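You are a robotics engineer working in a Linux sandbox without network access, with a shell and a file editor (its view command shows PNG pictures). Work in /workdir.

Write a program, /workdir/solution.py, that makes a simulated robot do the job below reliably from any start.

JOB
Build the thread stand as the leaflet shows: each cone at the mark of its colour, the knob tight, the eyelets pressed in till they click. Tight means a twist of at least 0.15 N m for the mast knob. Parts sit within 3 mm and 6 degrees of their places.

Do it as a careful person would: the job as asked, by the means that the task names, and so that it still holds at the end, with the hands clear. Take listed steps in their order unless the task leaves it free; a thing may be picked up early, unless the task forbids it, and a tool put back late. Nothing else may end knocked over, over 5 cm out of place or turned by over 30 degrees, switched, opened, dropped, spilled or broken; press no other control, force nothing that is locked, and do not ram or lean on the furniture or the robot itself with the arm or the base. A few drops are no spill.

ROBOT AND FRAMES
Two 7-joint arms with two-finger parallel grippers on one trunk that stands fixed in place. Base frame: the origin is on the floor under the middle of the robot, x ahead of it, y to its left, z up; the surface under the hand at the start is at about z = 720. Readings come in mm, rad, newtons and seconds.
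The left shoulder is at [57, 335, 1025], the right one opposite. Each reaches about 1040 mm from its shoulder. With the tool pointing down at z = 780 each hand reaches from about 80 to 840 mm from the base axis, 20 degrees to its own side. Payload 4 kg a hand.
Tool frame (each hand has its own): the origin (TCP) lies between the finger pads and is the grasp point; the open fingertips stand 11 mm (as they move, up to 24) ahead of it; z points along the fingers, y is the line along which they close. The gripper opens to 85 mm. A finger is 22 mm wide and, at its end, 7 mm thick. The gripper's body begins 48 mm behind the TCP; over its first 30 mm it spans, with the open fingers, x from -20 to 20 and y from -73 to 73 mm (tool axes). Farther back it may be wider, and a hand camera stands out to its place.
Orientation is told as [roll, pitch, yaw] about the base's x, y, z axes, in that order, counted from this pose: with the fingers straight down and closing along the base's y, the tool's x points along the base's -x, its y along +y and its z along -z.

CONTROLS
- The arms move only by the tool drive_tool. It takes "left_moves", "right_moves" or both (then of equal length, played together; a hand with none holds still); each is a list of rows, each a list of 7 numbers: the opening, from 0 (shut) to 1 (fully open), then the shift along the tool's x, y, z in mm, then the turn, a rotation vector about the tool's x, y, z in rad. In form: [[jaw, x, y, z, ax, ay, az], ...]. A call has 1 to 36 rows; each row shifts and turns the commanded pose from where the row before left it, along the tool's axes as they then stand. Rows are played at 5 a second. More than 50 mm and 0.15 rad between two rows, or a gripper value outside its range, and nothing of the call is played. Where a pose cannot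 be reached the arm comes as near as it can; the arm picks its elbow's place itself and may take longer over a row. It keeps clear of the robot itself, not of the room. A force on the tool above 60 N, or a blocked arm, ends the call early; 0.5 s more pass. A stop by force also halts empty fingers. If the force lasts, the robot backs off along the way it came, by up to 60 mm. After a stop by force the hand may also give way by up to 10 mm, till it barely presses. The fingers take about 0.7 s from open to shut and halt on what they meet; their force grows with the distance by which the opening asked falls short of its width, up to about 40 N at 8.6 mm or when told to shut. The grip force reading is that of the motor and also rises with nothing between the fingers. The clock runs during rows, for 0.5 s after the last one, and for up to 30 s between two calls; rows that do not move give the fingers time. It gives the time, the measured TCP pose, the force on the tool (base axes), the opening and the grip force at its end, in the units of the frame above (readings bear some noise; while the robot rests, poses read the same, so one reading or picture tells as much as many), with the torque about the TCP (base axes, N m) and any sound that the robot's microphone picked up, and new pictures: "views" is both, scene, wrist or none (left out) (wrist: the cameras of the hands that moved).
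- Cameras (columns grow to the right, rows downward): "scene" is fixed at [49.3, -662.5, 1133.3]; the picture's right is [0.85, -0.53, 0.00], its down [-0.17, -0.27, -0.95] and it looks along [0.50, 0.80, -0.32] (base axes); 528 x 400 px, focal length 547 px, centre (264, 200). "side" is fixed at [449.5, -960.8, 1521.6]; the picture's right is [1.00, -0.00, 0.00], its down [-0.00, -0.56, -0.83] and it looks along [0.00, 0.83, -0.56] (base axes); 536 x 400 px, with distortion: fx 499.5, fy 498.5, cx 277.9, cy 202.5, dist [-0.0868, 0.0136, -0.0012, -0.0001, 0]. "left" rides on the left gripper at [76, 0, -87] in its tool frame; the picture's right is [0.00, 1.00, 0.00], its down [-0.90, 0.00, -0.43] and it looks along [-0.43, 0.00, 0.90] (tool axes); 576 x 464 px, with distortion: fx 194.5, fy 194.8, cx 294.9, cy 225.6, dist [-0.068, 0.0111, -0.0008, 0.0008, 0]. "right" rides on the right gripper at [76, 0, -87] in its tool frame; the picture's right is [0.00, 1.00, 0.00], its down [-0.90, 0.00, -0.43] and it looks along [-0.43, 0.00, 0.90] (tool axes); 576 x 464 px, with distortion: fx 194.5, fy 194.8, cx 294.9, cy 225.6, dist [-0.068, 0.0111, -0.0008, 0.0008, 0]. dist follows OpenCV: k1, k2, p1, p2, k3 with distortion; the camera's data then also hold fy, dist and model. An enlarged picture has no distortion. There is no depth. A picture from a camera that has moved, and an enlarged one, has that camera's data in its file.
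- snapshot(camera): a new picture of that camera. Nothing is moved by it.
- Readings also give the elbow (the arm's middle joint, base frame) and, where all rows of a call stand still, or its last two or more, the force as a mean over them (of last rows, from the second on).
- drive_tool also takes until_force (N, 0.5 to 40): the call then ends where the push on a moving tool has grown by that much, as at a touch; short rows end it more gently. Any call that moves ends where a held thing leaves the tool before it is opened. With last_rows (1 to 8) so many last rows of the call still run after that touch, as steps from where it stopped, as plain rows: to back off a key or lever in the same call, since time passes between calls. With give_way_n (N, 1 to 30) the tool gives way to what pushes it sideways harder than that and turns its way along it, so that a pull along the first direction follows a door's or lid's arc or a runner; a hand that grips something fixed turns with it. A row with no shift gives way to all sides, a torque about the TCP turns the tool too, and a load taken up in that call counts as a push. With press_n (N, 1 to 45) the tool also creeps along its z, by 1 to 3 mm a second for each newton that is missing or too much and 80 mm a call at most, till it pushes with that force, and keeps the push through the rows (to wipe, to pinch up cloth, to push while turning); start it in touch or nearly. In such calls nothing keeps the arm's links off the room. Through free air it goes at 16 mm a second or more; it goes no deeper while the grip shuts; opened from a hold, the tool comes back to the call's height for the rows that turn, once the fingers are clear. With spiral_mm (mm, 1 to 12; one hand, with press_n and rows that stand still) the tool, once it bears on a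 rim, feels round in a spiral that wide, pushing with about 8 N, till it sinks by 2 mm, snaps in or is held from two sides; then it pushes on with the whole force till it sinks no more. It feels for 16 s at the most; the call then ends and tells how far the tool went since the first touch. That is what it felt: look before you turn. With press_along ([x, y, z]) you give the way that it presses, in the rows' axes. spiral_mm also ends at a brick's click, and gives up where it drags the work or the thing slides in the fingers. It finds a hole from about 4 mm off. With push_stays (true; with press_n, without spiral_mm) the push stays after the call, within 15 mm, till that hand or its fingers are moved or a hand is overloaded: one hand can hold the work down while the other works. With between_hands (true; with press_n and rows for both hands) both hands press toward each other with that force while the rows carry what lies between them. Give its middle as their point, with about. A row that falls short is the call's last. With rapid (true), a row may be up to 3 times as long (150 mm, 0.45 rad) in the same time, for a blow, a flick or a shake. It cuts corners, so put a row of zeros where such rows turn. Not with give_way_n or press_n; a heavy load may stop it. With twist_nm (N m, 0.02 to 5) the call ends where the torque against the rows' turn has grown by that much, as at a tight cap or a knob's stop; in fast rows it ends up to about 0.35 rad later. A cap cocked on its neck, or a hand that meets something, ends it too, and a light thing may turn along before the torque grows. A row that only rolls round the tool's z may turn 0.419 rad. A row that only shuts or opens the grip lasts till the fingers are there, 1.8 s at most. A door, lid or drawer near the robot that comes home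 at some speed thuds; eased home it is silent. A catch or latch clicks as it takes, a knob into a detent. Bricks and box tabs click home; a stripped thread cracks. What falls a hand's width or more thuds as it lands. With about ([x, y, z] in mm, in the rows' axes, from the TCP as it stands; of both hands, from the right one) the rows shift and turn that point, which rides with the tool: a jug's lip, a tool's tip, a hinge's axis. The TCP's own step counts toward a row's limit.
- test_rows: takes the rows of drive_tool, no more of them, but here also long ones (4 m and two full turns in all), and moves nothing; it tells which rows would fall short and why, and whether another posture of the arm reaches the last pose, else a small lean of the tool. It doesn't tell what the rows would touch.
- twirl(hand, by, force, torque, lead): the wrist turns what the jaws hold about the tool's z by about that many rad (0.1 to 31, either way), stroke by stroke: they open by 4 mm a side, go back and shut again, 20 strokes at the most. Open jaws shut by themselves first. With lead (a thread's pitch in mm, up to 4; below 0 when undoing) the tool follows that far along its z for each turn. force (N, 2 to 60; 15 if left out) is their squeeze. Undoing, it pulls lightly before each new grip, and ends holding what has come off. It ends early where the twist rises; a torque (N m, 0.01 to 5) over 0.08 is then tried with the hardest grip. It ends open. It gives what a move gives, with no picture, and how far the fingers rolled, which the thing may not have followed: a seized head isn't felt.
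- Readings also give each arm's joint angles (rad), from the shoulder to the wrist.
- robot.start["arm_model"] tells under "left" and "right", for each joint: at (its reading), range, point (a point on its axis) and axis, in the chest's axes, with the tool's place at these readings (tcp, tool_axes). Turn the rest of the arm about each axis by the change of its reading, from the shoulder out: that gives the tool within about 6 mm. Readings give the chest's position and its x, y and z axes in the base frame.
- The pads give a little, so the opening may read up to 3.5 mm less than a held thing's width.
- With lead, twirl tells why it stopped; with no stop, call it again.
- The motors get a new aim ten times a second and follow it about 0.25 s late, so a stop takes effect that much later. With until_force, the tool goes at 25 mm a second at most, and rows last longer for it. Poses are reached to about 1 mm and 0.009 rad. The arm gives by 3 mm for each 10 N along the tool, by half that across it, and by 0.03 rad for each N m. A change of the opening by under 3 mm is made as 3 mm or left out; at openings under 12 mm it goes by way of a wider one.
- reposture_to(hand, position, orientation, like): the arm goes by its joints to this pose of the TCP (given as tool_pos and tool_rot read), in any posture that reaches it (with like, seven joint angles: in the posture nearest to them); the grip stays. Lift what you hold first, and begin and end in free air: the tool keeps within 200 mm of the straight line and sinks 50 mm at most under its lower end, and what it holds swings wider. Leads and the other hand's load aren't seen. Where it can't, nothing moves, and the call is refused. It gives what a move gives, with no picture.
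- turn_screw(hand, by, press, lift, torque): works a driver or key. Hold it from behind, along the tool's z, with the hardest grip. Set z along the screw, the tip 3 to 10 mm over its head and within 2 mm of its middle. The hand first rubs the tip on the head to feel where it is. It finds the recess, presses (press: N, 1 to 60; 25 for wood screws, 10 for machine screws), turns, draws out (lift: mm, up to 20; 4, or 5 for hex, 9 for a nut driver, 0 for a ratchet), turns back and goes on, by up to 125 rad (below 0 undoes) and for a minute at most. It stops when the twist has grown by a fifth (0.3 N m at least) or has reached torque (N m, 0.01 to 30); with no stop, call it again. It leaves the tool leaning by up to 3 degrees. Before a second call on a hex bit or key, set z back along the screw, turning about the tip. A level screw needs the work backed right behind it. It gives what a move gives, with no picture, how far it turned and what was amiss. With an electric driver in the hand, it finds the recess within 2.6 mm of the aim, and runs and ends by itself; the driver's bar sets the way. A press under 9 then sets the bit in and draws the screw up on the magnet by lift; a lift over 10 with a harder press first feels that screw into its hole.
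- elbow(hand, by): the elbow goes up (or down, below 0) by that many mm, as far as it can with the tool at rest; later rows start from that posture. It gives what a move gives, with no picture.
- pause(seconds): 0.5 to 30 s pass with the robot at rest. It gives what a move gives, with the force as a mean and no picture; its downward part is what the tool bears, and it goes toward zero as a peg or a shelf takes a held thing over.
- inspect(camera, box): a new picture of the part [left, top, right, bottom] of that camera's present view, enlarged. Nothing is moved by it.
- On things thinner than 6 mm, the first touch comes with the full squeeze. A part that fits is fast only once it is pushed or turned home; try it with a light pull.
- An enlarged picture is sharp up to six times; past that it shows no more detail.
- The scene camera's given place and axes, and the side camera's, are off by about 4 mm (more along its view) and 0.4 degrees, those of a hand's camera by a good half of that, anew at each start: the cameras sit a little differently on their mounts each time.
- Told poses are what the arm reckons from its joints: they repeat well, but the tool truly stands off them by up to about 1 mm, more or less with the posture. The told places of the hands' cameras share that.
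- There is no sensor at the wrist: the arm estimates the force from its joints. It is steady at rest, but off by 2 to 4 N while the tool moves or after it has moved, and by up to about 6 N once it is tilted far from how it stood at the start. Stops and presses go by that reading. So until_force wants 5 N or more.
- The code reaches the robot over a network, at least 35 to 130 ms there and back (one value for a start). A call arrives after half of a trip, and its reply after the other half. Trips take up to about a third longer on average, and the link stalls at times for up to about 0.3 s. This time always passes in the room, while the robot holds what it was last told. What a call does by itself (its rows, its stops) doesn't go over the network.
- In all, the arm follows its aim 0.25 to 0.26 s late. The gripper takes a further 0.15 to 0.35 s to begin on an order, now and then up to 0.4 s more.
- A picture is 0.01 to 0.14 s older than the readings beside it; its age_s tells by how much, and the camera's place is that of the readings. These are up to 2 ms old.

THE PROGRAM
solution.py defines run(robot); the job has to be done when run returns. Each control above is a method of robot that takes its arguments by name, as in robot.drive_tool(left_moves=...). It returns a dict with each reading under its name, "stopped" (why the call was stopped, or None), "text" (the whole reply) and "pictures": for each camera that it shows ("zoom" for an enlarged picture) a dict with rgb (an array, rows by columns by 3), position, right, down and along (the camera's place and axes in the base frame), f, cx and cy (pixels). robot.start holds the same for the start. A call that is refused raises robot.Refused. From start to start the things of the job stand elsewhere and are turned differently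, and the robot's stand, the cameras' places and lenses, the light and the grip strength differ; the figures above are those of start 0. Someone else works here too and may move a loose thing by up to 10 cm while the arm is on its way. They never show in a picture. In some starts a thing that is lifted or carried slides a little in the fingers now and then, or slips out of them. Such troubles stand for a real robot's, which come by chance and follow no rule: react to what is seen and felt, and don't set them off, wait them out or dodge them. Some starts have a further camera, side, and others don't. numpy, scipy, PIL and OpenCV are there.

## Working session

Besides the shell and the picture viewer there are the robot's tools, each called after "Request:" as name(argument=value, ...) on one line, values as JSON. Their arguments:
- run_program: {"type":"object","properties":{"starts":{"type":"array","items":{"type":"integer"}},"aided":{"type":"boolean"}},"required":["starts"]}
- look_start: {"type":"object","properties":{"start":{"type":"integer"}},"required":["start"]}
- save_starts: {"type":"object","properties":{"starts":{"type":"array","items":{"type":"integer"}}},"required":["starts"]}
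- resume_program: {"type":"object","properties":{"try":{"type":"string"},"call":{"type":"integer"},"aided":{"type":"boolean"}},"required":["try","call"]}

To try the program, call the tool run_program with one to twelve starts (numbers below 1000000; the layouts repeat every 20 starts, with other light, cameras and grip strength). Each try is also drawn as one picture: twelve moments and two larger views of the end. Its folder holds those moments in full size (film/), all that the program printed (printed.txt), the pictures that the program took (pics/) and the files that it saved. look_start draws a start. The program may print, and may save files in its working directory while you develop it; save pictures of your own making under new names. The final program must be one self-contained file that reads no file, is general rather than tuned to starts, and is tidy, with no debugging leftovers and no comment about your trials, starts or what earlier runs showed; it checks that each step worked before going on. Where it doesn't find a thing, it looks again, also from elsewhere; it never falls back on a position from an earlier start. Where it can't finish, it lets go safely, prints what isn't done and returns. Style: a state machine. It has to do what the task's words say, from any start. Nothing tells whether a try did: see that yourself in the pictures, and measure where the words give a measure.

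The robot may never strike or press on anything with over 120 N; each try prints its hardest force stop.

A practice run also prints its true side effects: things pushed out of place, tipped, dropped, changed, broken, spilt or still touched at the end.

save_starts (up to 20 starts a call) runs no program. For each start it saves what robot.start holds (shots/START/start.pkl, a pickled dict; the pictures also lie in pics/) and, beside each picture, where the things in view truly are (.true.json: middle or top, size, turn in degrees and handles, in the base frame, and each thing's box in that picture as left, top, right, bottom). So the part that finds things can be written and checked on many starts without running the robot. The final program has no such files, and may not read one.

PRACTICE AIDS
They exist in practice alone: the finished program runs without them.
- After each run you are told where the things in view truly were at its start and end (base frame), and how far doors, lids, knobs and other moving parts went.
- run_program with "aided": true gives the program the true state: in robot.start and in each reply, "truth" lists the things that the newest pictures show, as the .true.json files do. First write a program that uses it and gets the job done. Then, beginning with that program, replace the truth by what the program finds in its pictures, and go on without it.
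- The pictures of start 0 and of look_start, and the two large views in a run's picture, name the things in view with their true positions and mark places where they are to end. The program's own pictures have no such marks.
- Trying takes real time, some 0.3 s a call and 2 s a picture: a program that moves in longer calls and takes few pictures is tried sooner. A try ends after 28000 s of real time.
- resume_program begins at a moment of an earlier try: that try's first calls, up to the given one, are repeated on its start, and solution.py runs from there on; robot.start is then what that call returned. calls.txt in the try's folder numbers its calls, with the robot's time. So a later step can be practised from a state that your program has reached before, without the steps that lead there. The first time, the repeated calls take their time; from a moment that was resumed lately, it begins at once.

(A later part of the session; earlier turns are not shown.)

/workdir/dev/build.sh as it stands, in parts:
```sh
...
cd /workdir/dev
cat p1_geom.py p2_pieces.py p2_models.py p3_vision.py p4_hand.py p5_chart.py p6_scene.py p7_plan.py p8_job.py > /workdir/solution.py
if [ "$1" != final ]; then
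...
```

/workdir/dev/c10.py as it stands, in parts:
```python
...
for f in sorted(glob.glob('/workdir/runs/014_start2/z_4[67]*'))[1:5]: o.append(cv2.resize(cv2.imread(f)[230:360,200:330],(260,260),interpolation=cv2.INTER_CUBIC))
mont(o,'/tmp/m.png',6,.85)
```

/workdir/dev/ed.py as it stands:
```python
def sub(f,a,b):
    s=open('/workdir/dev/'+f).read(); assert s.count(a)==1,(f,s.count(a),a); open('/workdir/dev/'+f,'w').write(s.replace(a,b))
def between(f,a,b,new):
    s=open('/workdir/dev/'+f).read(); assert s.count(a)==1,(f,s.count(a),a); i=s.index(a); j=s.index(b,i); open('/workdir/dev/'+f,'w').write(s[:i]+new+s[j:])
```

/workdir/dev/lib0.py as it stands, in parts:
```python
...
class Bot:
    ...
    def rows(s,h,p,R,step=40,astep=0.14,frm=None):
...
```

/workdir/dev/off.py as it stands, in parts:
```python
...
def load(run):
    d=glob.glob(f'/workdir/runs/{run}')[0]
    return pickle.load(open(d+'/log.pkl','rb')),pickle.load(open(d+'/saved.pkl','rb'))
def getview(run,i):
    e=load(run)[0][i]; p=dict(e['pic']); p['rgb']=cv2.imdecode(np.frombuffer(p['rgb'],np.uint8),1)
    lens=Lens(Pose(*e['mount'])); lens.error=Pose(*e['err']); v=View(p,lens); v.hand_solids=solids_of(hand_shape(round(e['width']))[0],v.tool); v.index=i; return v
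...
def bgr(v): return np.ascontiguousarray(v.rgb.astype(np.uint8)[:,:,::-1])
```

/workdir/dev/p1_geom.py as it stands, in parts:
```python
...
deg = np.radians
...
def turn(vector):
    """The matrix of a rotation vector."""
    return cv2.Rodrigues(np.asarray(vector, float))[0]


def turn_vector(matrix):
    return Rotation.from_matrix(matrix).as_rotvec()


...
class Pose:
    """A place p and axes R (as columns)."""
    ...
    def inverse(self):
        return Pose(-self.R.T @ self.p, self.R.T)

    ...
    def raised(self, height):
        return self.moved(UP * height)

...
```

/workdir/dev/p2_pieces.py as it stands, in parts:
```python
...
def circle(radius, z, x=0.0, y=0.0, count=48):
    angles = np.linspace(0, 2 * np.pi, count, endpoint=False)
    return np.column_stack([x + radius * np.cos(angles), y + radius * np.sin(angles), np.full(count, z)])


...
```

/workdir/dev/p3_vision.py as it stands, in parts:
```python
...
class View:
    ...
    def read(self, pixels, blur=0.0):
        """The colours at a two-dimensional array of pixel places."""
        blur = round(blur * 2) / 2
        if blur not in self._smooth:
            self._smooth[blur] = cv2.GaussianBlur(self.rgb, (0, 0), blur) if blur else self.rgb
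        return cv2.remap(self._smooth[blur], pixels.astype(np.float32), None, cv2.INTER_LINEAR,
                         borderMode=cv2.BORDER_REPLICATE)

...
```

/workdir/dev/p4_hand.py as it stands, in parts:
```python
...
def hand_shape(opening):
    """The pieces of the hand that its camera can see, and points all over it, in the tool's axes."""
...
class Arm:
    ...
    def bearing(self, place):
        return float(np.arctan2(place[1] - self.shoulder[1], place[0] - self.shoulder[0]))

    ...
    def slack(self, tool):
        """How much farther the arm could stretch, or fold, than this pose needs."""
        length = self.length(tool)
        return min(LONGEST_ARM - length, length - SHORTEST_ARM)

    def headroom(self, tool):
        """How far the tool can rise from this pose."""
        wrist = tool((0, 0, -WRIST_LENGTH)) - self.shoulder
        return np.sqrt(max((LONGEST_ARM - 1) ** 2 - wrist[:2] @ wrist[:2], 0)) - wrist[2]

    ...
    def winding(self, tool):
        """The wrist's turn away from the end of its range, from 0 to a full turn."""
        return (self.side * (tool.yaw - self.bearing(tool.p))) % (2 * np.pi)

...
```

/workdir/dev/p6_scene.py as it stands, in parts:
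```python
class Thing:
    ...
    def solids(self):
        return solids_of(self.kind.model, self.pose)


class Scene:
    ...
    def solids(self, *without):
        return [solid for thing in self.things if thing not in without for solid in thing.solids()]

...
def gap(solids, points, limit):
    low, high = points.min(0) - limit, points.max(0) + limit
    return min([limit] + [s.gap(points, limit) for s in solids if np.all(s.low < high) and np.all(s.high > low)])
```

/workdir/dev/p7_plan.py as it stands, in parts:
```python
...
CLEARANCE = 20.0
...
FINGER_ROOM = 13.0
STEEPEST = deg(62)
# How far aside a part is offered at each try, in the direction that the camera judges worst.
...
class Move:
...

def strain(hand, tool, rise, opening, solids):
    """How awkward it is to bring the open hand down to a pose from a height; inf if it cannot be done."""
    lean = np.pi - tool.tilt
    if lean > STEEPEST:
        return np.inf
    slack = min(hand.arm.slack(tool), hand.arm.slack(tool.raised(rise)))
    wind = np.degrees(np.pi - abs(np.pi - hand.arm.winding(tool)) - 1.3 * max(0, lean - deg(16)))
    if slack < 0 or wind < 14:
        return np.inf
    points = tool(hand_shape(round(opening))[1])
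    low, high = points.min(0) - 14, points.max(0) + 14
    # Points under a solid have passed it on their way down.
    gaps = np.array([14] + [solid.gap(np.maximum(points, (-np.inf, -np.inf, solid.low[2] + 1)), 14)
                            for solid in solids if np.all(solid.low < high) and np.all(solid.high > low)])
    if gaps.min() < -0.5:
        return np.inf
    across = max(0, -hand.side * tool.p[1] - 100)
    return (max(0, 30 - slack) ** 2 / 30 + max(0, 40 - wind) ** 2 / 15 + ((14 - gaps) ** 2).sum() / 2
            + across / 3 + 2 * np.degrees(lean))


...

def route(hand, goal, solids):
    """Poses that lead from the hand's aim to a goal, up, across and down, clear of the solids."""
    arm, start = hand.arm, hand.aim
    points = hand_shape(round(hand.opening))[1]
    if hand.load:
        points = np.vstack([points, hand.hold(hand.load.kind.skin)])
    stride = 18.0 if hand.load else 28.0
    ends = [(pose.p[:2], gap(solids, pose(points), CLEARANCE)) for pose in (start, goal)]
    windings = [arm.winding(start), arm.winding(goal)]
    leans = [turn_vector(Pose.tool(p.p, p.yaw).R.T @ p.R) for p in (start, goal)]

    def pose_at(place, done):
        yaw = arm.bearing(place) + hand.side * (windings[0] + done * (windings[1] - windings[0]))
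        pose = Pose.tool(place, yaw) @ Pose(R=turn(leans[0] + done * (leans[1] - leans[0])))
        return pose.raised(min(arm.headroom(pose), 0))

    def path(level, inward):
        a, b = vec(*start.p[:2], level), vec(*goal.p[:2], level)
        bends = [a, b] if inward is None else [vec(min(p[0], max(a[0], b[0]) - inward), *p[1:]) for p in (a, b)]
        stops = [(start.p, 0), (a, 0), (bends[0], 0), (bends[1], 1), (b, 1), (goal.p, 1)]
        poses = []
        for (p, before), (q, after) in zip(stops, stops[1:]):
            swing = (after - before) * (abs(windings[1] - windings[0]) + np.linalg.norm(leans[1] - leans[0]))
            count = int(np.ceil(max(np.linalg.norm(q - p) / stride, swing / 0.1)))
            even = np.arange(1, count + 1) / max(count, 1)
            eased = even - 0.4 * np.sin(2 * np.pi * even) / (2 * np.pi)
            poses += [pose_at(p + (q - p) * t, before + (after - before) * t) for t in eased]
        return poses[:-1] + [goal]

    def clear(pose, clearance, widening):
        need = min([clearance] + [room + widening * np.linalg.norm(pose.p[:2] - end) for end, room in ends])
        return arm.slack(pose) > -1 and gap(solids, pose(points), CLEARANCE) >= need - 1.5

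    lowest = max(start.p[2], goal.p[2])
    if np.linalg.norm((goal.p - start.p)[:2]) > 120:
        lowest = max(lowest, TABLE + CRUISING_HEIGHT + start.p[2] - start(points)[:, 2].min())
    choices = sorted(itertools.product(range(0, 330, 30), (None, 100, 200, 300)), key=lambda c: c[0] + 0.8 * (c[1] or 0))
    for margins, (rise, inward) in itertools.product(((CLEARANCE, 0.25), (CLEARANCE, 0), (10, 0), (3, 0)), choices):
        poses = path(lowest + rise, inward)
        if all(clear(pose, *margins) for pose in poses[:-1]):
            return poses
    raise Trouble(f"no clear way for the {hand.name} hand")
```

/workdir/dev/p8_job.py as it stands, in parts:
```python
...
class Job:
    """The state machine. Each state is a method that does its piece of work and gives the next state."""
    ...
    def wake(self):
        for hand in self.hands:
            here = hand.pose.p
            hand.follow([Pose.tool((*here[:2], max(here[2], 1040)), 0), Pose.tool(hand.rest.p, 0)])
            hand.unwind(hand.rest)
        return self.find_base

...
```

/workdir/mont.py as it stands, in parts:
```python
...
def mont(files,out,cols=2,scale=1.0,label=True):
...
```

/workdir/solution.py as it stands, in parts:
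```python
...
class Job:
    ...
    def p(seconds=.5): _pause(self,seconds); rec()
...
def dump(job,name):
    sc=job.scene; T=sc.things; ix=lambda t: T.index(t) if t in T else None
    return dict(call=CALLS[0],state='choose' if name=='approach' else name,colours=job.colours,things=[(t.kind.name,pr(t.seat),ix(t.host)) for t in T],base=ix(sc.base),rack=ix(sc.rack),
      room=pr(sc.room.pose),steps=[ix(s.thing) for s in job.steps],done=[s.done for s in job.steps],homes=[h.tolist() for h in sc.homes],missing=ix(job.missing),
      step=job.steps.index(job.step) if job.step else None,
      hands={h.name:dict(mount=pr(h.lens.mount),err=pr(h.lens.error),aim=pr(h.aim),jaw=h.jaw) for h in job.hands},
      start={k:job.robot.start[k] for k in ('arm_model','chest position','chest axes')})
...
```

```bash
cd /workdir; grep -v 'fit v\|settle\|  spot' runs/017_start21/log.txt | awk '{n=substr($1,2)+0} n>=140' | grep -v 'recover:\|search:' | cut -c1-250 | head -120
```

```text
[143 246s]   TRUE lower mast [580.0, -244.0, 870.0] tilt 0 yaw -88.0 [810.0, 930.0]
[143 249s] carry:lower mast w 12.0 F [-1.7  0.7 -2.6] hold [  0.05   0.   112.1 ]
[144 249s]   TRUE lower mast [580.0, -244.0, 901.0] tilt 0 yaw -88.0 [841.0, 961.0]
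[145 250s]   TRUE lower mast [579.0, -332.0, 907.0] tilt 32 yaw -89.0 [853.0, 962.0]
[146 252s]   DROP lower mast topple [ 610.75 -332.56  857.33] yaw -89.0 tilt 31.6
[147 252s]   TRUE lower mast [481.0, -358.0, 726.0] tilt 90 yaw 118.0 [720.0, 732.0]
[147 252s]   HEARD heard: thud
[148 256s] TROUBLE Dropped test drop
[170 290s] choose:lower mast local [ 538.88 -344.81  726.  ] yaw 13.6 tilt 90.0
[170 290s] TROUBLE Trouble the lower mast cannot be reached
[201 328s]   cpu 6
[201 328s] choose:lower mast 
[201 328s] TROUBLE Trouble the lower mast cannot be reached
[223 358s] choose:lower mast 
[223 358s] TROUBLE Trouble the lower mast cannot be reached
[227 364s] choose:lower mast 
[227 364s]   FAILED lower mast
[227 364s] choose:lower mast 
[227 364s] approach:coupler right [ 546.75 -361.53  778.  ] yaw -123.7 tilt 180.0 -> [630.78 -80.65 908.  ] yaw -89.7 tilt 180.0
[232 370s] grip:coupler 
[239 379s]   TRUE mast coupler [547.0, -361.0, 835.0] tilt 0 yaw -127.0 [803.0, 867.0]
[239 381s] carry:coupler w 23.1 F [-2.   0.  -1.4] hold [ 0.14  0.   58.07]
[240 381s]   TRUE mast coupler [547.0, -361.0, 866.0] tilt 0 yaw -127.0 [834.0, 898.0]
[241 382s]   TRUE mast coupler [571.0, -384.0, 869.0] tilt 32 yaw -127.0 [836.0, 903.0]
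[242 385s]   DROP coupler topple [ 581.63 -370.91  841.82] yaw -37.5 tilt 32.1
[243 385s]   TRUE lower mast [479.0, -353.0, 726.0] tilt 90 yaw 131.0 [720.0, 732.0]
[243 385s]   TRUE mast coupler [487.0, -386.0, 731.0] tilt 90 yaw -74.0 [720.0, 743.0]
[243 385s]   HEARD heard: thud
[244 389s] TROUBLE Dropped test drop
[266 420s] choose:coupler local [ 517.79 -377.45  731.5 ] yaw 15.9 tilt 90.0
[266 420s] TROUBLE Trouble the coupler cannot be reached
[288 448s] choose:coupler 
[288 448s] TROUBLE Trouble the coupler cannot be reached
[310 475s] choose:coupler 
[310 475s] TROUBLE Trouble the coupler cannot be reached
[314 484s] choose:coupler 
[314 484s]   FAILED coupler
[314 484s] choose:coupler 
[314 484s] approach:knob right [ 650.8 -354.   746.5] yaw -105.0 tilt 180.0 -> [630.78 -80.65 876.5 ] yaw -59.7 tilt 180.0
[319 491s] grip:knob 
[326 499s]   TRUE mast knob [651.0, -354.0, 811.0] tilt 1 yaw -25.0 [804.0, 819.0]
[326 502s] carry:knob w 27.6 F [-1.5  0.6 -1.2] hold [ 0.16  0.   26.38]
[327 502s]   TRUE mast knob [651.0, -354.0, 841.0] tilt 1 yaw -25.0 [833.0, 849.0]
[328 503s]   TRUE mast knob [687.0, -361.0, 844.0] tilt 32 yaw -23.0 [829.0, 859.0]
[329 505s]   DROP knob topple [ 688.69 -357.74  837.36] yaw -49.1 tilt 31.9
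[330 505s]   TRUE mast knob [764.0, -259.0, 732.0] tilt 39 yaw 144.0 [714.0, 749.0]
[330 505s]   HEARD heard: thud
[331 507s]   TRUE mast knob [759.0, -254.0, 727.0] tilt 0 yaw 146.0 [720.0, 735.0]
[331 509s] TROUBLE Dropped test drop
[353 538s] choose:knob local [ 758.87 -253.77  738.35] yaw 3.0 tilt 178.6
[353 538s] TROUBLE Trouble the knob cannot be reached
[404 612s]   cpu 7
[404 612s] TROUBLE Trouble the knob was not found
[426 640s] choose:knob 
[426 640s] TROUBLE Trouble the knob cannot be reached
[430 648s] choose:knob 
[430 648s]   FAILED knob
[430 648s] choose:knob 
[430 648s] approach:eyelet right [ 502.97 -245.21  778.5 ] yaw -163.8 tilt 180.0 -> [630.78 -80.65 885.5 ] yaw -14.7 tilt 180.0
[435 657s] grip:eyelet 
[442 667s] carry:eyelet w 15.6 F [-1.3  0.1 -0.4] hold [ 0.36  0.   35.31]
[445 671s]   DROP eyelet topple [ 485.35 -324.6   862.36] yaw -151.1 tilt 31.7
[446 671s]   HEARD heard: thud
[447 675s] TROUBLE Dropped test drop
[469 709s] choose:eyelet local [ 377.05 -352.29  739.  ] yaw -0.0 tilt 180.0
[469 709s] TROUBLE Trouble the eyelet cannot be reached
[491 734s] choose:eyelet 
[491 734s] TROUBLE Trouble the eyelet cannot be reached
[513 761s] choose:eyelet 
[513 761s] TROUBLE Trouble the eyelet cannot be reached
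[517 767s] choose:eyelet 
[517 767s]   FAILED eyelet
[517 767s] choose:eyelet 
[517 767s] approach:guide arm right [486.19 -76.95 746.  ] yaw 179.3 tilt 180.0 -> [630.78 -80.65 876.  ] yaw -179.7 tilt 180.0
[522 777s] grip:guide arm 
[529 785s]   TRUE guide arm [460.0, -76.0, 814.0] tilt 0 yaw -91.0 [804.0, 824.0]
[529 787s] carry:guide arm w 24.1 F [-0.8 -0.3 -2.9] hold [ 0.09  0.   26.41]
[530 787s]   TRUE guide arm [459.0, -76.0, 843.0] tilt 0 yaw -91.0 [833.0, 853.0]
[531 788s]   TRUE guide arm [451.0, -84.0, 843.0] tilt 0 yaw -91.0 [833.0, 853.0]
[532 790s]   DROP guide arm plain [477.81 -85.48 833.5 ] yaw -0.4 tilt 0.0
[533 790s]   TRUE guide arm [486.0, -87.0, 730.0] tilt 0 yaw -96.0 [720.0, 740.0]
[533 790s]   HEARD heard: thud
[534 794s] TROUBLE Dropped test drop
[556 838s]   cpu 17
[556 838s] choose:guide arm local [512.19 -90.61 720.  ] yaw -5.3 tilt 0.0
[556 838s] approach:guide arm right [512.19 -90.61 746.  ] yaw 174.7 tilt 180.0 -> [630.78 -80.65 876.  ] yaw -179.7 tilt 180.0
[556 838s]   UPRIGHT guide arm [512.19 -90.61 720.  ] yaw -5.3 tilt 0.0 troubles 1
[556 838s] choose:guide arm local [512.19 -90.61 720.  ] yaw -5.3 tilt 0.0
[556 838s] approach:threaded mast right [ 625.44 -242.72  828.  ] yaw -88.8 tilt 180.0 -> [630.78 -80.65 951.  ] yaw -89.7 tilt 180.0
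[561 844s] grip:threaded mast 
[568 854s]   TRUE threaded mast [625.0, -243.0, 882.0] tilt 0 yaw -89.0 [811.0, 952.0]
[568 857s] carry:threaded mast w 12.0 F [-1.4  1.3 -1.4] hold [ -0.04   0.   100.75]
[569 857s]   TRUE threaded mast [626.0, -243.0, 912.0] tilt 0 yaw -89.0 [841.0, 983.0]
[570 858s]   TRUE threaded mast [603.0, -349.0, 916.0] tilt 32 yaw -89.0 [853.0, 980.0]
[571 861s]   DROP threaded mast topple [ 603.37 -387.21  856.8 ] yaw 0.7 tilt 32.2
[572 861s]   TRUE threaded mast [604.0, -300.0, 749.0] tilt 73 yaw 157.0 [722.0, 776.0]
[572 861s]   HEARD heard: thud
[573 862s]   TRUE threaded mast [604.0, -305.0, 746.0] tilt 73 yaw 154.0 [720.0, 773.0]
[573 864s] TROUBLE Dropped test drop
[595 893s] choose:threaded mast local [ 640.88 -208.23  738.53] yaw 0.6 tilt 89.7
[595 893s] TROUBLE Trouble the threaded mast cannot be reached
[626 935s] choose:threaded mast 
[626 935s] approach:threaded mast right [ 613.09 -286.17  764.01] yaw 58.5 tilt 161.9 -> [ 650.8  -364.65  815.  ] yaw 90.0 tilt 120.0
[632 949s] grip:threaded mast 
[639 958s]   TRUE threaded mast [605.0, -306.0, 830.0] tilt 75 yaw 149.0 [804.0, 856.0]
[639 960s] carry:threaded mast w 12.0 F [-0.1 -0.2 -1. ] hold [76.97  0.   56.97]
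[640 960s]   TRUE threaded mast [651.0, -353.0, 804.0] tilt 0 yaw 179.0 [733.0, 875.0]
[640 965s] line_up:threaded mast 
[642 966s] insert:threaded mast w 12.0 F [-3.8  1.6  0. ] hold [78.05 -0.34 57.99]
[643 966s]   TRUE threaded mast [651.0, -351.0, 793.0] tilt 0 yaw 179.0 [722.0, 864.0]
[645 970s] let_go:threaded mast w 12.0 F [-4.7  2.3  4.7] hold [78.05 -0.34 57.99] inseat [-0.39 -0.17  1.19] yaw 0.1 tilt 0.4
[647 974s] choose:threaded mast local [ 650.63 -353.61  720.  ] yaw -90.0 tilt 0.0
[647 974s] approach:threaded mast right [ 650.63 -353.61  821.  ] yaw -90.0 tilt 180.0 -> [630.78 -80.65 951.  ] yaw -89.7 tilt 180.0
[647 974s]   UPRIGHT threaded mast [ 650.63 -353.61  720.  ] yaw -0.0 tilt 0.0 troubles 2
[647 974s] choose:threaded mast local [ 650.63 -353.61  720.  ] yaw -0.0 tilt 0.0
[647 974s] approach:red cone left [623.84 188.94 795.  ] yaw 30.0 tilt 180.0 -> [576.78 -80.91 817.6 ] yaw 0.3 tilt 180.0
[650 982s]   SHORT at [ 627.3 -360.2 1068.8] yaw 109.5 tilt 128.6 for [ 330. -420. 1060.] yaw -90.0 tilt 180.0 d 581.9 J [-0.552, 1.189, -1.197, 0.384, 0.164, 2.046, -1.328] slack 195 wind 72 lean [ 0.  0. -1.]
[650 982s] TROUBLE Trouble the right hand did not get to its place
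[654 987s]   SHORT at [ 623.8 -329.2 1037.4] yaw 120.7 tilt 133.6 for [ 330. -420. 1060.] yaw -90.0 tilt 180.0 d 564.6 J [-0.513, 1.091, -0.857, 0.572, -0.049, 1.909, -1.019] slack 195 wind 72 lean [ 0.  0. -1.]
[654 987s] TROUBLE Trouble the right hand did not get to its place
```

```bash
cd /workdir; awk '{n=substr($1,2)+0} n>=74&&n<=124' runs/017_start68/log.txt | cut -c1-200 | head -50; echo; awk '{n=substr($1,2)+0} n>=104&&n<=197' runs/017_start45/log.txt | cut -c1-200 | head -90
```

```text
[74 140s] search:yellow cone 
[83 150s]   spot yellow cone ['0.32@[548. 214. 720.]t0', '0.24@[537. 174. 720.]t0']
[83 150s]   spot yellow cone ['0.50@[511. 144. 747.]t95']
[92 160s]   fit v[20, 21, 22] sup 0.23 n 474 moved [0.91 0.94 0.  ] [-0.   0.   0.1]
[92 160s]   fit v[20, 21, 22] sup 0.26 n 483 moved [-0.07 -0.01  0.  ] [ 0. -0.  0.]
[92 160s]   fit v[20, 21, 22] sup 0.38 n 491 moved [-0.29 -0.09  3.4 ] [ 4.8 -0.2  0. ]
[92 160s]   fit v[20, 21, 22] sup 0.37 n 493 moved [ 0.03 -0.02 -0.36] [1.2 1.2 0.1]
[101 168s]   fit v[23, 24, 25] sup 0.12 n 612 moved [-1.07  0.48  0.  ] [0. 0. 0.]
[101 168s]   fit v[23, 24, 25] sup 0.15 n 619 moved [-0.12 -0.18  0.  ] [0. 0. 0.]
[101 168s]   fit v[23, 24, 25] sup 0.16 n 625 moved [ 0.29 -1.72  2.78] [-0.8 -1.   1.9]
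[101 168s]   fit v[23, 24, 25] sup 0.16 n 627 moved [-0.04 -0.96  0.27] [-0.6 -0.2 -0.3]
[120 194s]   spot yellow cone ['0.30@[ 269. -376.  828.]t180', '0.22@[541. 218. 828.]t180', '0.22@[531. 173. 828.]t180']
[120 194s]   spot yellow cone ['0.39@[ 270. -467.  747.]t95', '0.33@[ 346. -434.  747.]t95', '0.33@[ 300. -389.  747.]t95']
[124 207s]   SHORT at [ 194.7 -359.6  960.6] yaw -90.6 tilt 179.7 for [ 182.37 -352.8   960.  ] yaw -90.0 tilt 180.0 d 15.2 J [-2.29, 0.457, -2.417, 2.393, 0.335, 1.124, 1.23] slack 22 wind 79 lean [ 
[124 207s]   cpu 12
[124 207s] TROUBLE Trouble the right hand did not get to its place
[124 207s] recover:yellow cone 

[104 178s]   TRUE cone holder [266.0, 52.0, 824.0] tilt 0 yaw 178.0 [804.0, 844.0]
[104 181s] carry:cone holder w 30.4 F [ 0.8 -0.1  0.2] hold [-0.69  0.   37.51]
[105 181s]   TRUE cone holder [266.0, 51.0, 854.0] tilt 0 yaw 178.0 [834.0, 874.0]
[106 182s]   TRUE cone holder [245.0, 27.0, 857.0] tilt 32 yaw -180.0 [829.0, 885.0]
[107 185s]   DROP cone holder topple [254.94  23.95 840.25] yaw -15.1 tilt 31.8
[108 185s]   TRUE cone holder [299.0, 12.0, 735.0] tilt 96 yaw -106.0 [711.0, 759.0]
[108 185s]   TRUE mast coupler [341.0, -32.0, 752.0] tilt 0 yaw 99.0 [720.0, 784.0]
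[108 185s]   HEARD heard: thud
[109 189s] TROUBLE Dropped test drop
[109 189s] recover:cone holder 
[113 201s] search:cone holder 
[122 211s]   spot cone holder ['0.36@[295.  16. 720.]t0']
[122 211s]   spot cone holder ['0.42@[296.  11. 760.]t180']
[122 211s]   spot cone holder ['0.61@[315.   5. 737.]t96']
[122 211s]   spot cone holder ['0.31@[452.  31. 734.]t0', '0.20@[450. 115. 734.]t0', '0.18@[421. 157. 734.]t0']
[122 211s]   spot cone holder ['0.33@[448.  28. 774.]t180', '0.27@[450.  44. 774.]t180', '0.23@[440. 161. 774.]t180']
[122 211s]   spot cone holder ['0.42@[445.  53. 751.]t96', '0.37@[443. 126. 751.]t96', '0.36@[433. 158. 751.]t96']
[131 221s]   fit v[28, 29, 30] sup 0.26 n 424 moved [ 1.38 -0.6   0.  ] [-0.   0.  -0.4]
[131 221s]   fit v[28, 29, 30] sup 0.27 n 425 moved [-0.11 -0.31  0.  ] [-0.   0.  -0.5]
[131 221s]   fit v[28, 29, 30] sup 0.13 n 353 moved [2.14 0.43 0.  ] [0. 0. 0.]
[131 221s]   fit v[28, 29, 30] sup 0.14 n 353 moved [0.48 0.62 0.  ] [0. 0. 0.]
[131 221s]   fit v[28, 29, 30] sup 0.14 n 400 moved [ 0.35 -0.23  0.  ] [0. 0. 0.]
[131 221s]   fit v[28, 29, 30] sup 0.15 n 402 moved [ 0.45 -0.66  0.  ] [0. 0. 0.]
[131 221s]   fit v[28, 29, 30] sup 0.37 n 440 moved [-1.24  1.17 -3.53] [5.8 8.5 1.1]
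[131 221s]   fit v[28, 29, 30] sup 0.38 n 441 moved [-0.51  0.16 -0.19] [ 0.5  1.7 -0.2]
[140 230s]   fit v[31, 32, 33] sup 0.05 n 435 moved [4.75 0.97 0.  ] [ 0.   0.  -2.3]
[140 230s]   fit v[31, 32, 33] sup 0.13 n 435 moved [ 0.03 -1.18  0.  ] [ 0. -0. -1.]
[140 230s]   fit v[31, 32, 33] sup 0.05 n 368 moved [2.07 0.86 0.  ] [0. 0. 0.]
[140 230s]   fit v[31, 32, 33] sup 0.08 n 368 moved [ 0.41 -0.35  0.  ] [0. 0. 0.]
[140 230s]   fit v[31, 32, 33] sup 0.06 n 417 moved [0.83 1.66 0.  ] [0. 0. 0.]
[140 230s]   fit v[31, 32, 33] sup 0.07 n 408 moved [-0.83 -0.6   0.  ] [0. 0. 0.]
[140 230s]   fit v[31, 32, 33] sup 0.14 n 218 moved [  0.52   1.42 -19.45] [7.9 2.7 2.9]
[140 230s]   fit v[31, 32, 33] sup 0.13 n 213 moved [-0.3  -0.06 -0.98] [-1.1  0.4  0.1]
[149 239s]   fit v[34, 35, 36] sup 0.01 n 433 moved [-0.69  0.88  0.  ] [-0.  -0.  -0.2]
[149 239s]   fit v[34, 35, 36] sup 0.12 n 432 moved [ 1.6  -1.56  0.  ] [-0.   0.  -2.6]
[149 239s]   fit v[34, 35, 36] sup 0.16 n 212 moved [ -0.49   1.55 -20.3 ] [-7.5  4.5 -0.6]
[149 239s]   fit v[34, 35, 36] sup 0.08 n 90 moved [-2.38  0.33 -6.38] [1.9 1.8 2.7]
[168 264s]   spot cone holder ['0.37@[295.  16. 720.]t0', '0.32@[615. 544. 720.]t0', '0.31@[725. 546. 720.]t0']
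[168 264s]   spot cone holder ['0.49@[611. 544. 760.]t180', '0.43@[295.  11. 760.]t180', '0.31@[723. 538. 760.]t180']
[168 264s]   spot cone holder ['0.60@[315.   5. 737.]t96', '0.43@[744. 562. 737.]t96', '0.42@[624. 531. 737.]t96']
[168 264s]   spot cone holder ['0.33@[526. 181. 734.]t0', '0.33@[454. -23. 734.]t0', '0.31@[447. 177. 734.]t0']
[168 264s]   spot cone holder ['0.34@[450. -18. 774.]t180', '0.31@[443. 172. 774.]t180', '0.27@[451.  44. 774.]t180']
[168 264s]   spot cone holder ['0.49@[473. -35. 751.]t96', '0.43@[530. -33. 751.]t96', '0.39@[445. 190. 751.]t96']
[168 264s]   spot cone holder ['0.36@[ 601. -170.  752.]t0', '0.13@[786. 225. 752.]t0']
[168 264s]   spot cone holder ['0.37@[592. -55. 792.]t180', '0.37@[ 604. -170.  792.]t180', '0.37@[602. -68. 792.]t180']
[168 264s]   spot cone holder ['0.41@[488. 192. 769.]t96', '0.33@[562.  61. 769.]t96', '0.27@[ 402. -101.  769.]t96']
[178 283s]   fit v[43, 44, 45] sup 0.27 n 425 moved [ 1.38 -0.4   0.  ] [ 0. -0. -1.]
[178 283s]   fit v[43, 44, 45] sup 0.31 n 425 moved [ 0.48 -0.83  0.  ] [ 0.  -0.  -1.1]
[178 283s]   fit v[43, 44, 45] sup 0.10 n 352 moved [1.72 0.74 0.  ] [0. 0. 0.]
[178 283s]   fit v[43, 44, 45] sup 0.12 n 352 moved [0.69 0.25 0.  ] [0. 0. 0.]
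[178 283s]   fit v[43, 44, 45] sup 0.11 n 397 moved [0.51 0.23 0.  ] [0. 0. 0.]
[178 283s]   fit v[43, 44, 45] sup 0.12 n 402 moved [-0.03 -0.02  0.  ] [0. 0. 0.]
[178 283s]   fit v[43, 44, 45] sup 0.36 n 439 moved [-0.91  1.08 -4.55] [7.6 8.3 1.2]
[178 283s]   fit v[43, 44, 45] sup 0.35 n 439 moved [-0.24  0.07 -0.57] [ 4.1  0.  -0.5]
[188 298s]   fit v[46, 47, 48] sup 0.11 n 436 moved [4.19 3.39 0.  ] [ 0.  -0.   4.5]
[188 298s]   fit v[46, 47, 48] sup 0.19 n 431 moved [ 0.13 -0.24  0.  ] [ 0.  -0.  -0.7]
[188 298s]   fit v[46, 47, 48] sup 0.03 n 356 moved [-0.01  0.84  0.  ] [0. 0. 0.]
[188 298s]   fit v[46, 47, 48] sup 0.09 n 344 moved [ 0.55 -0.98  0.  ] [0. 0. 0.]
[188 298s]   fit v[46, 47, 48] sup 0.08 n 398 moved [ 0.44 -2.92  0.  ] [0. 0. 0.]
[188 298s]   fit v[46, 47, 48] sup 0.13 n 399 moved [ 0.85 -0.13  0.  ] [0. 0. 0.]
[188 298s]   fit v[46, 47, 48] sup 0.36 n 311 moved [ -1.89   4.23 -14.58] [ 1.2 -0.9 -0.4]
[188 298s]   fit v[46, 47, 48] sup 0.32 n 310 moved [-0.09 -0.02 -1.37] [ 1.8 -3.   0.1]
[197 307s]   fit v[49, 50, 51] sup 0.07 n 434 moved [-0.28 -1.02  0.  ] [-0.  -0.   0.4]
[197 307s]   fit v[49, 50, 51] sup 0.17 n 434 moved [-0.46  0.07  0.  ] [ 0.  -0.  -0.4]
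[197 307s]   fit v[49, 50, 51] sup 0.37 n 265 moved [  6.15   2.66 -15.86] [2.4 0.3 1. ]
[197 307s]   fit v[49, 50, 51] sup 0.41 n 280 moved [ 0.95  0.41 -2.63] [4.4 2.1 1.6]
[197 307s]   cpu 13
[197 307s] TROUBLE Trouble the cone holder was not found
[197 307s] recover:cone holder 
```

```bash
cd /workdir/dev; python3 - <<'E'
exec(open('off.py').read())
ims=[]
for run,idx in (('017_start68',[17,18,19,20,21,22]),('017_start45',[25,26,27,28,29,30])):
    for i in idx:
        e=load(run)[0][i]; im=bgr(getview(run,i))
        for f,c in zip(e['fits'][:1],[(255,0,255)]):
            for u in f['px']: cv2.circle(im,tuple(np.round(u*16).astype(int)),14,c,-1,cv2.LINE_AA,4)
        cv2.putText(im,str(i),(3,16),0,.55,(0,255,0),1); ims.append(im)
mont(ims,'/tmp/m.png',3,0.8)
E
```

```text
(no output)
```

View /tmp/m.png

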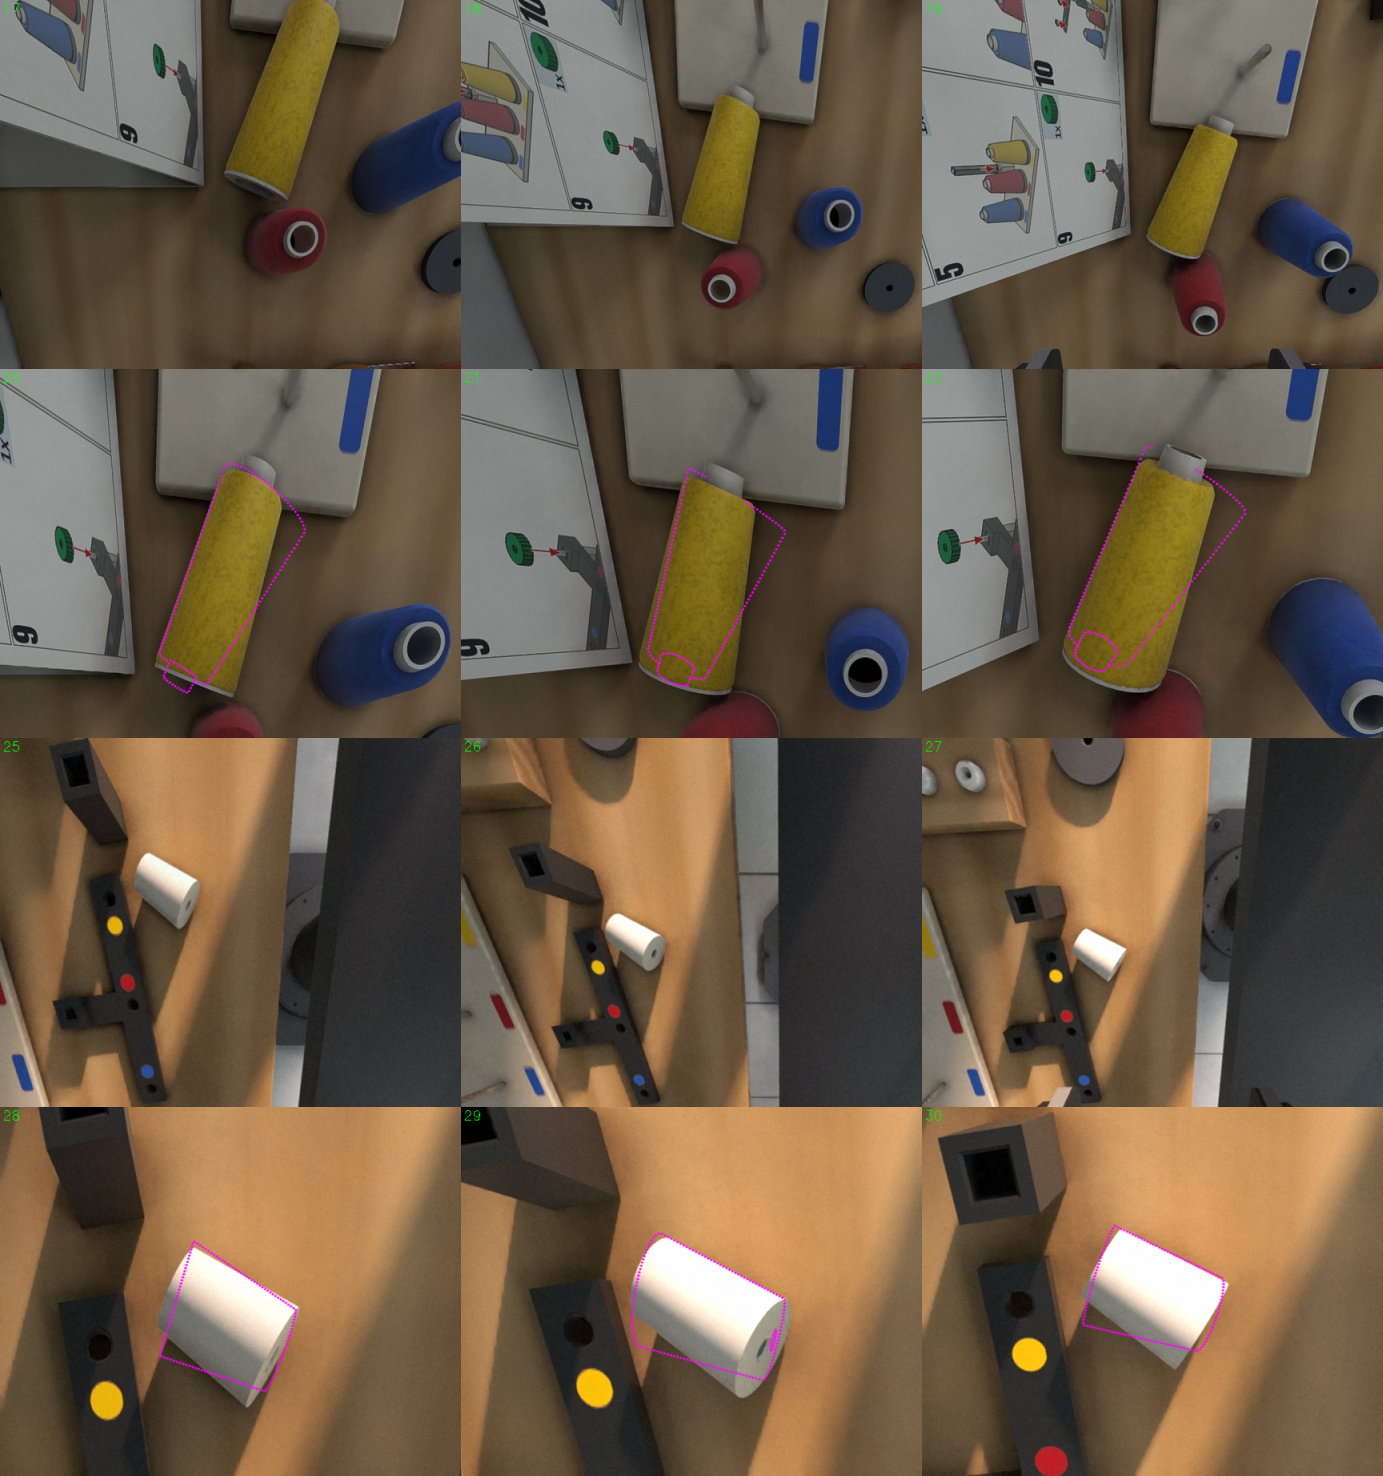

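```bash
cd /workdir/dev; cp -r /workdir/dev /tmp/dev_backup_1440; python3 - <<'E'
exec(open('ed.py').read())
between('p7_plan.py','def route(hand, goal, solids):','    def clear(pose, clearance','''def route(hand, goal, solids):
    """Poses that lead from the hand's aim to a goal, up, across and down, clear of the solids."""
    arm, start = hand.arm, hand.aim
    points = hand_shape(round(hand.opening))[1]
    if hand.load:
        points = np.vstack([points, hand.hold(hand.load.kind.skin)])
    stride = 18.0 if hand.load else 28.0
    ends = [(pose.p[:2], gap(solids, pose(points), CLEARANCE)) for pose in (start, goal)]
    # A stop is a place, the wrist's winding and the tool's lean.
    first, last = (np.r_[pose.p, arm.winding(pose), lean_of(pose)] for pose in (start, goal))

    def pose_at(stop):
        pose = Pose.tool(stop[:3], arm.bearing(stop) + hand.side * stop[3]) @ Pose(R=turn(stop[4:]))
        return pose.raised(min(arm.headroom(pose), 0))

    def path(level, inward):
        a, b = (np.r_[stop[:2], level, stop[3], gentle(stop[4:])] for stop in (first, last))
        bends = [np.r_[min(stop[0], max(a[0], b[0]) - inward), stop[1:]] for stop in (a, b) if inward]
        stops, poses = [first, a, *bends, b, last], []
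        for here, there in zip(stops, stops[1:]):
            change = there - here
            swing = abs(change[3]) + np.linalg.norm(change[4:])
            count = int(np.ceil(max(np.linalg.norm(change[:3]) / stride, swing / 0.1) - 1e-6))
            even = np.arange(1, count + 1) / max(count, 1)
            poses += [pose_at(here + change * t) for t in even - 0.4 * np.sin(2 * np.pi * even) / (2 * np.pi)]
        return poses[:-1] + [goal]

''')
sub('p7_plan.py','''    choices = sorted(itertools.product(range(0, 330, 30), (None, 100, 200, 300)), key=lambda c: c[0] + 0.8 * (c[1] or 0))''',
'''    choices = sorted(itertools.product(range(0, 330, 30), (0, 100, 200, 300)), key=lambda c: c[0] + 0.8 * c[1])''')
sub('p7_plan.py','''def strain(hand''','''def lean_of(tool):
    """The turn, in its own axes, that took a tool away from pointing straight down."""
    return turn_vector(Pose.tool(tool.p, tool.yaw).R.T @ tool.R)


def gentle(lean):
    """As much of a lean as the hand keeps on its way."""
    return lean * GENTLE / max(np.linalg.norm(lean), GENTLE)


def strain(hand''')
sub('p7_plan.py','STEEPEST = deg(62)','GENTLE, STEEPEST = deg(25), deg(62)')
E
cat > x6.py <<'E'

def run(robot):
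    import pickle,time
    job=Job(robot); job.wake(); t0=time.time()
    rng=np.random.default_rng(int(robot.start['left_tool_pos'][0]*10)); out=[]
    while time.time()-t0<420 and len(out)<700:
        hand=job.hands[len(out)%2]; arm=hand.arm
        tool=Pose.tool((rng.uniform(230,720),hand.side*rng.uniform(-200,450),rng.choice([745,745,775,820])),rng.uniform(0,6.283))@Pose(R=turn((0,deg(rng.choice([-60,-45,-30,30,45,60])),0)))
        w=np.degrees(np.pi-abs(np.pi-arm.winding(tool)))
        if min(arm.slack(tool),arm.slack(tool.raised(84)))<0 or w<14: continue
        try:
            hand.aim=hand.rest; a=route(hand,tool.raised(50),[]); hand.aim=tool.raised(84); b=route(hand,hand.rest,[])
        except Trouble: continue
        finally: hand.aim=hand.rest
        pick=lambda L:[L[int(round(i))] for i in np.linspace(0,len(L)-1,min(len(L),17)+1)[1:]]
        poses=pick(a)+[tool,tool.raised(84)]+pick(b); rows=[]; here=hand.aim
        for there in poses:
            d=here.inverse()@there; rows.append([0.5,*map(float,d.p),*map(float,turn_vector(d.R))]); here=there
        t=time.time()
        try: r=robot.test_rows(**{hand.name+'_moves':rows})
        except robot.Refused as e: r=dict(text='REFUSED '+str(e))
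        if len(out)<4: print({k:v for k,v in r.items() if k!='pictures'},round(time.time()-t,1))
        out.append((hand.name,tool.p,tool.R,len(pick(a)),r['text']))
    pickle.dump(out,open('out.pkl','wb')); print(len(out))
E
cat p1_geom.py p2_pieces.py p2_models.py p3_vision.py p4_hand.py p5_chart.py p6_scene.py p7_plan.py p8_job.py x6.py > ../solution.py; python3 -m pyflakes ../solution.py
```

```text
python3.13: No module named pyflakes
```

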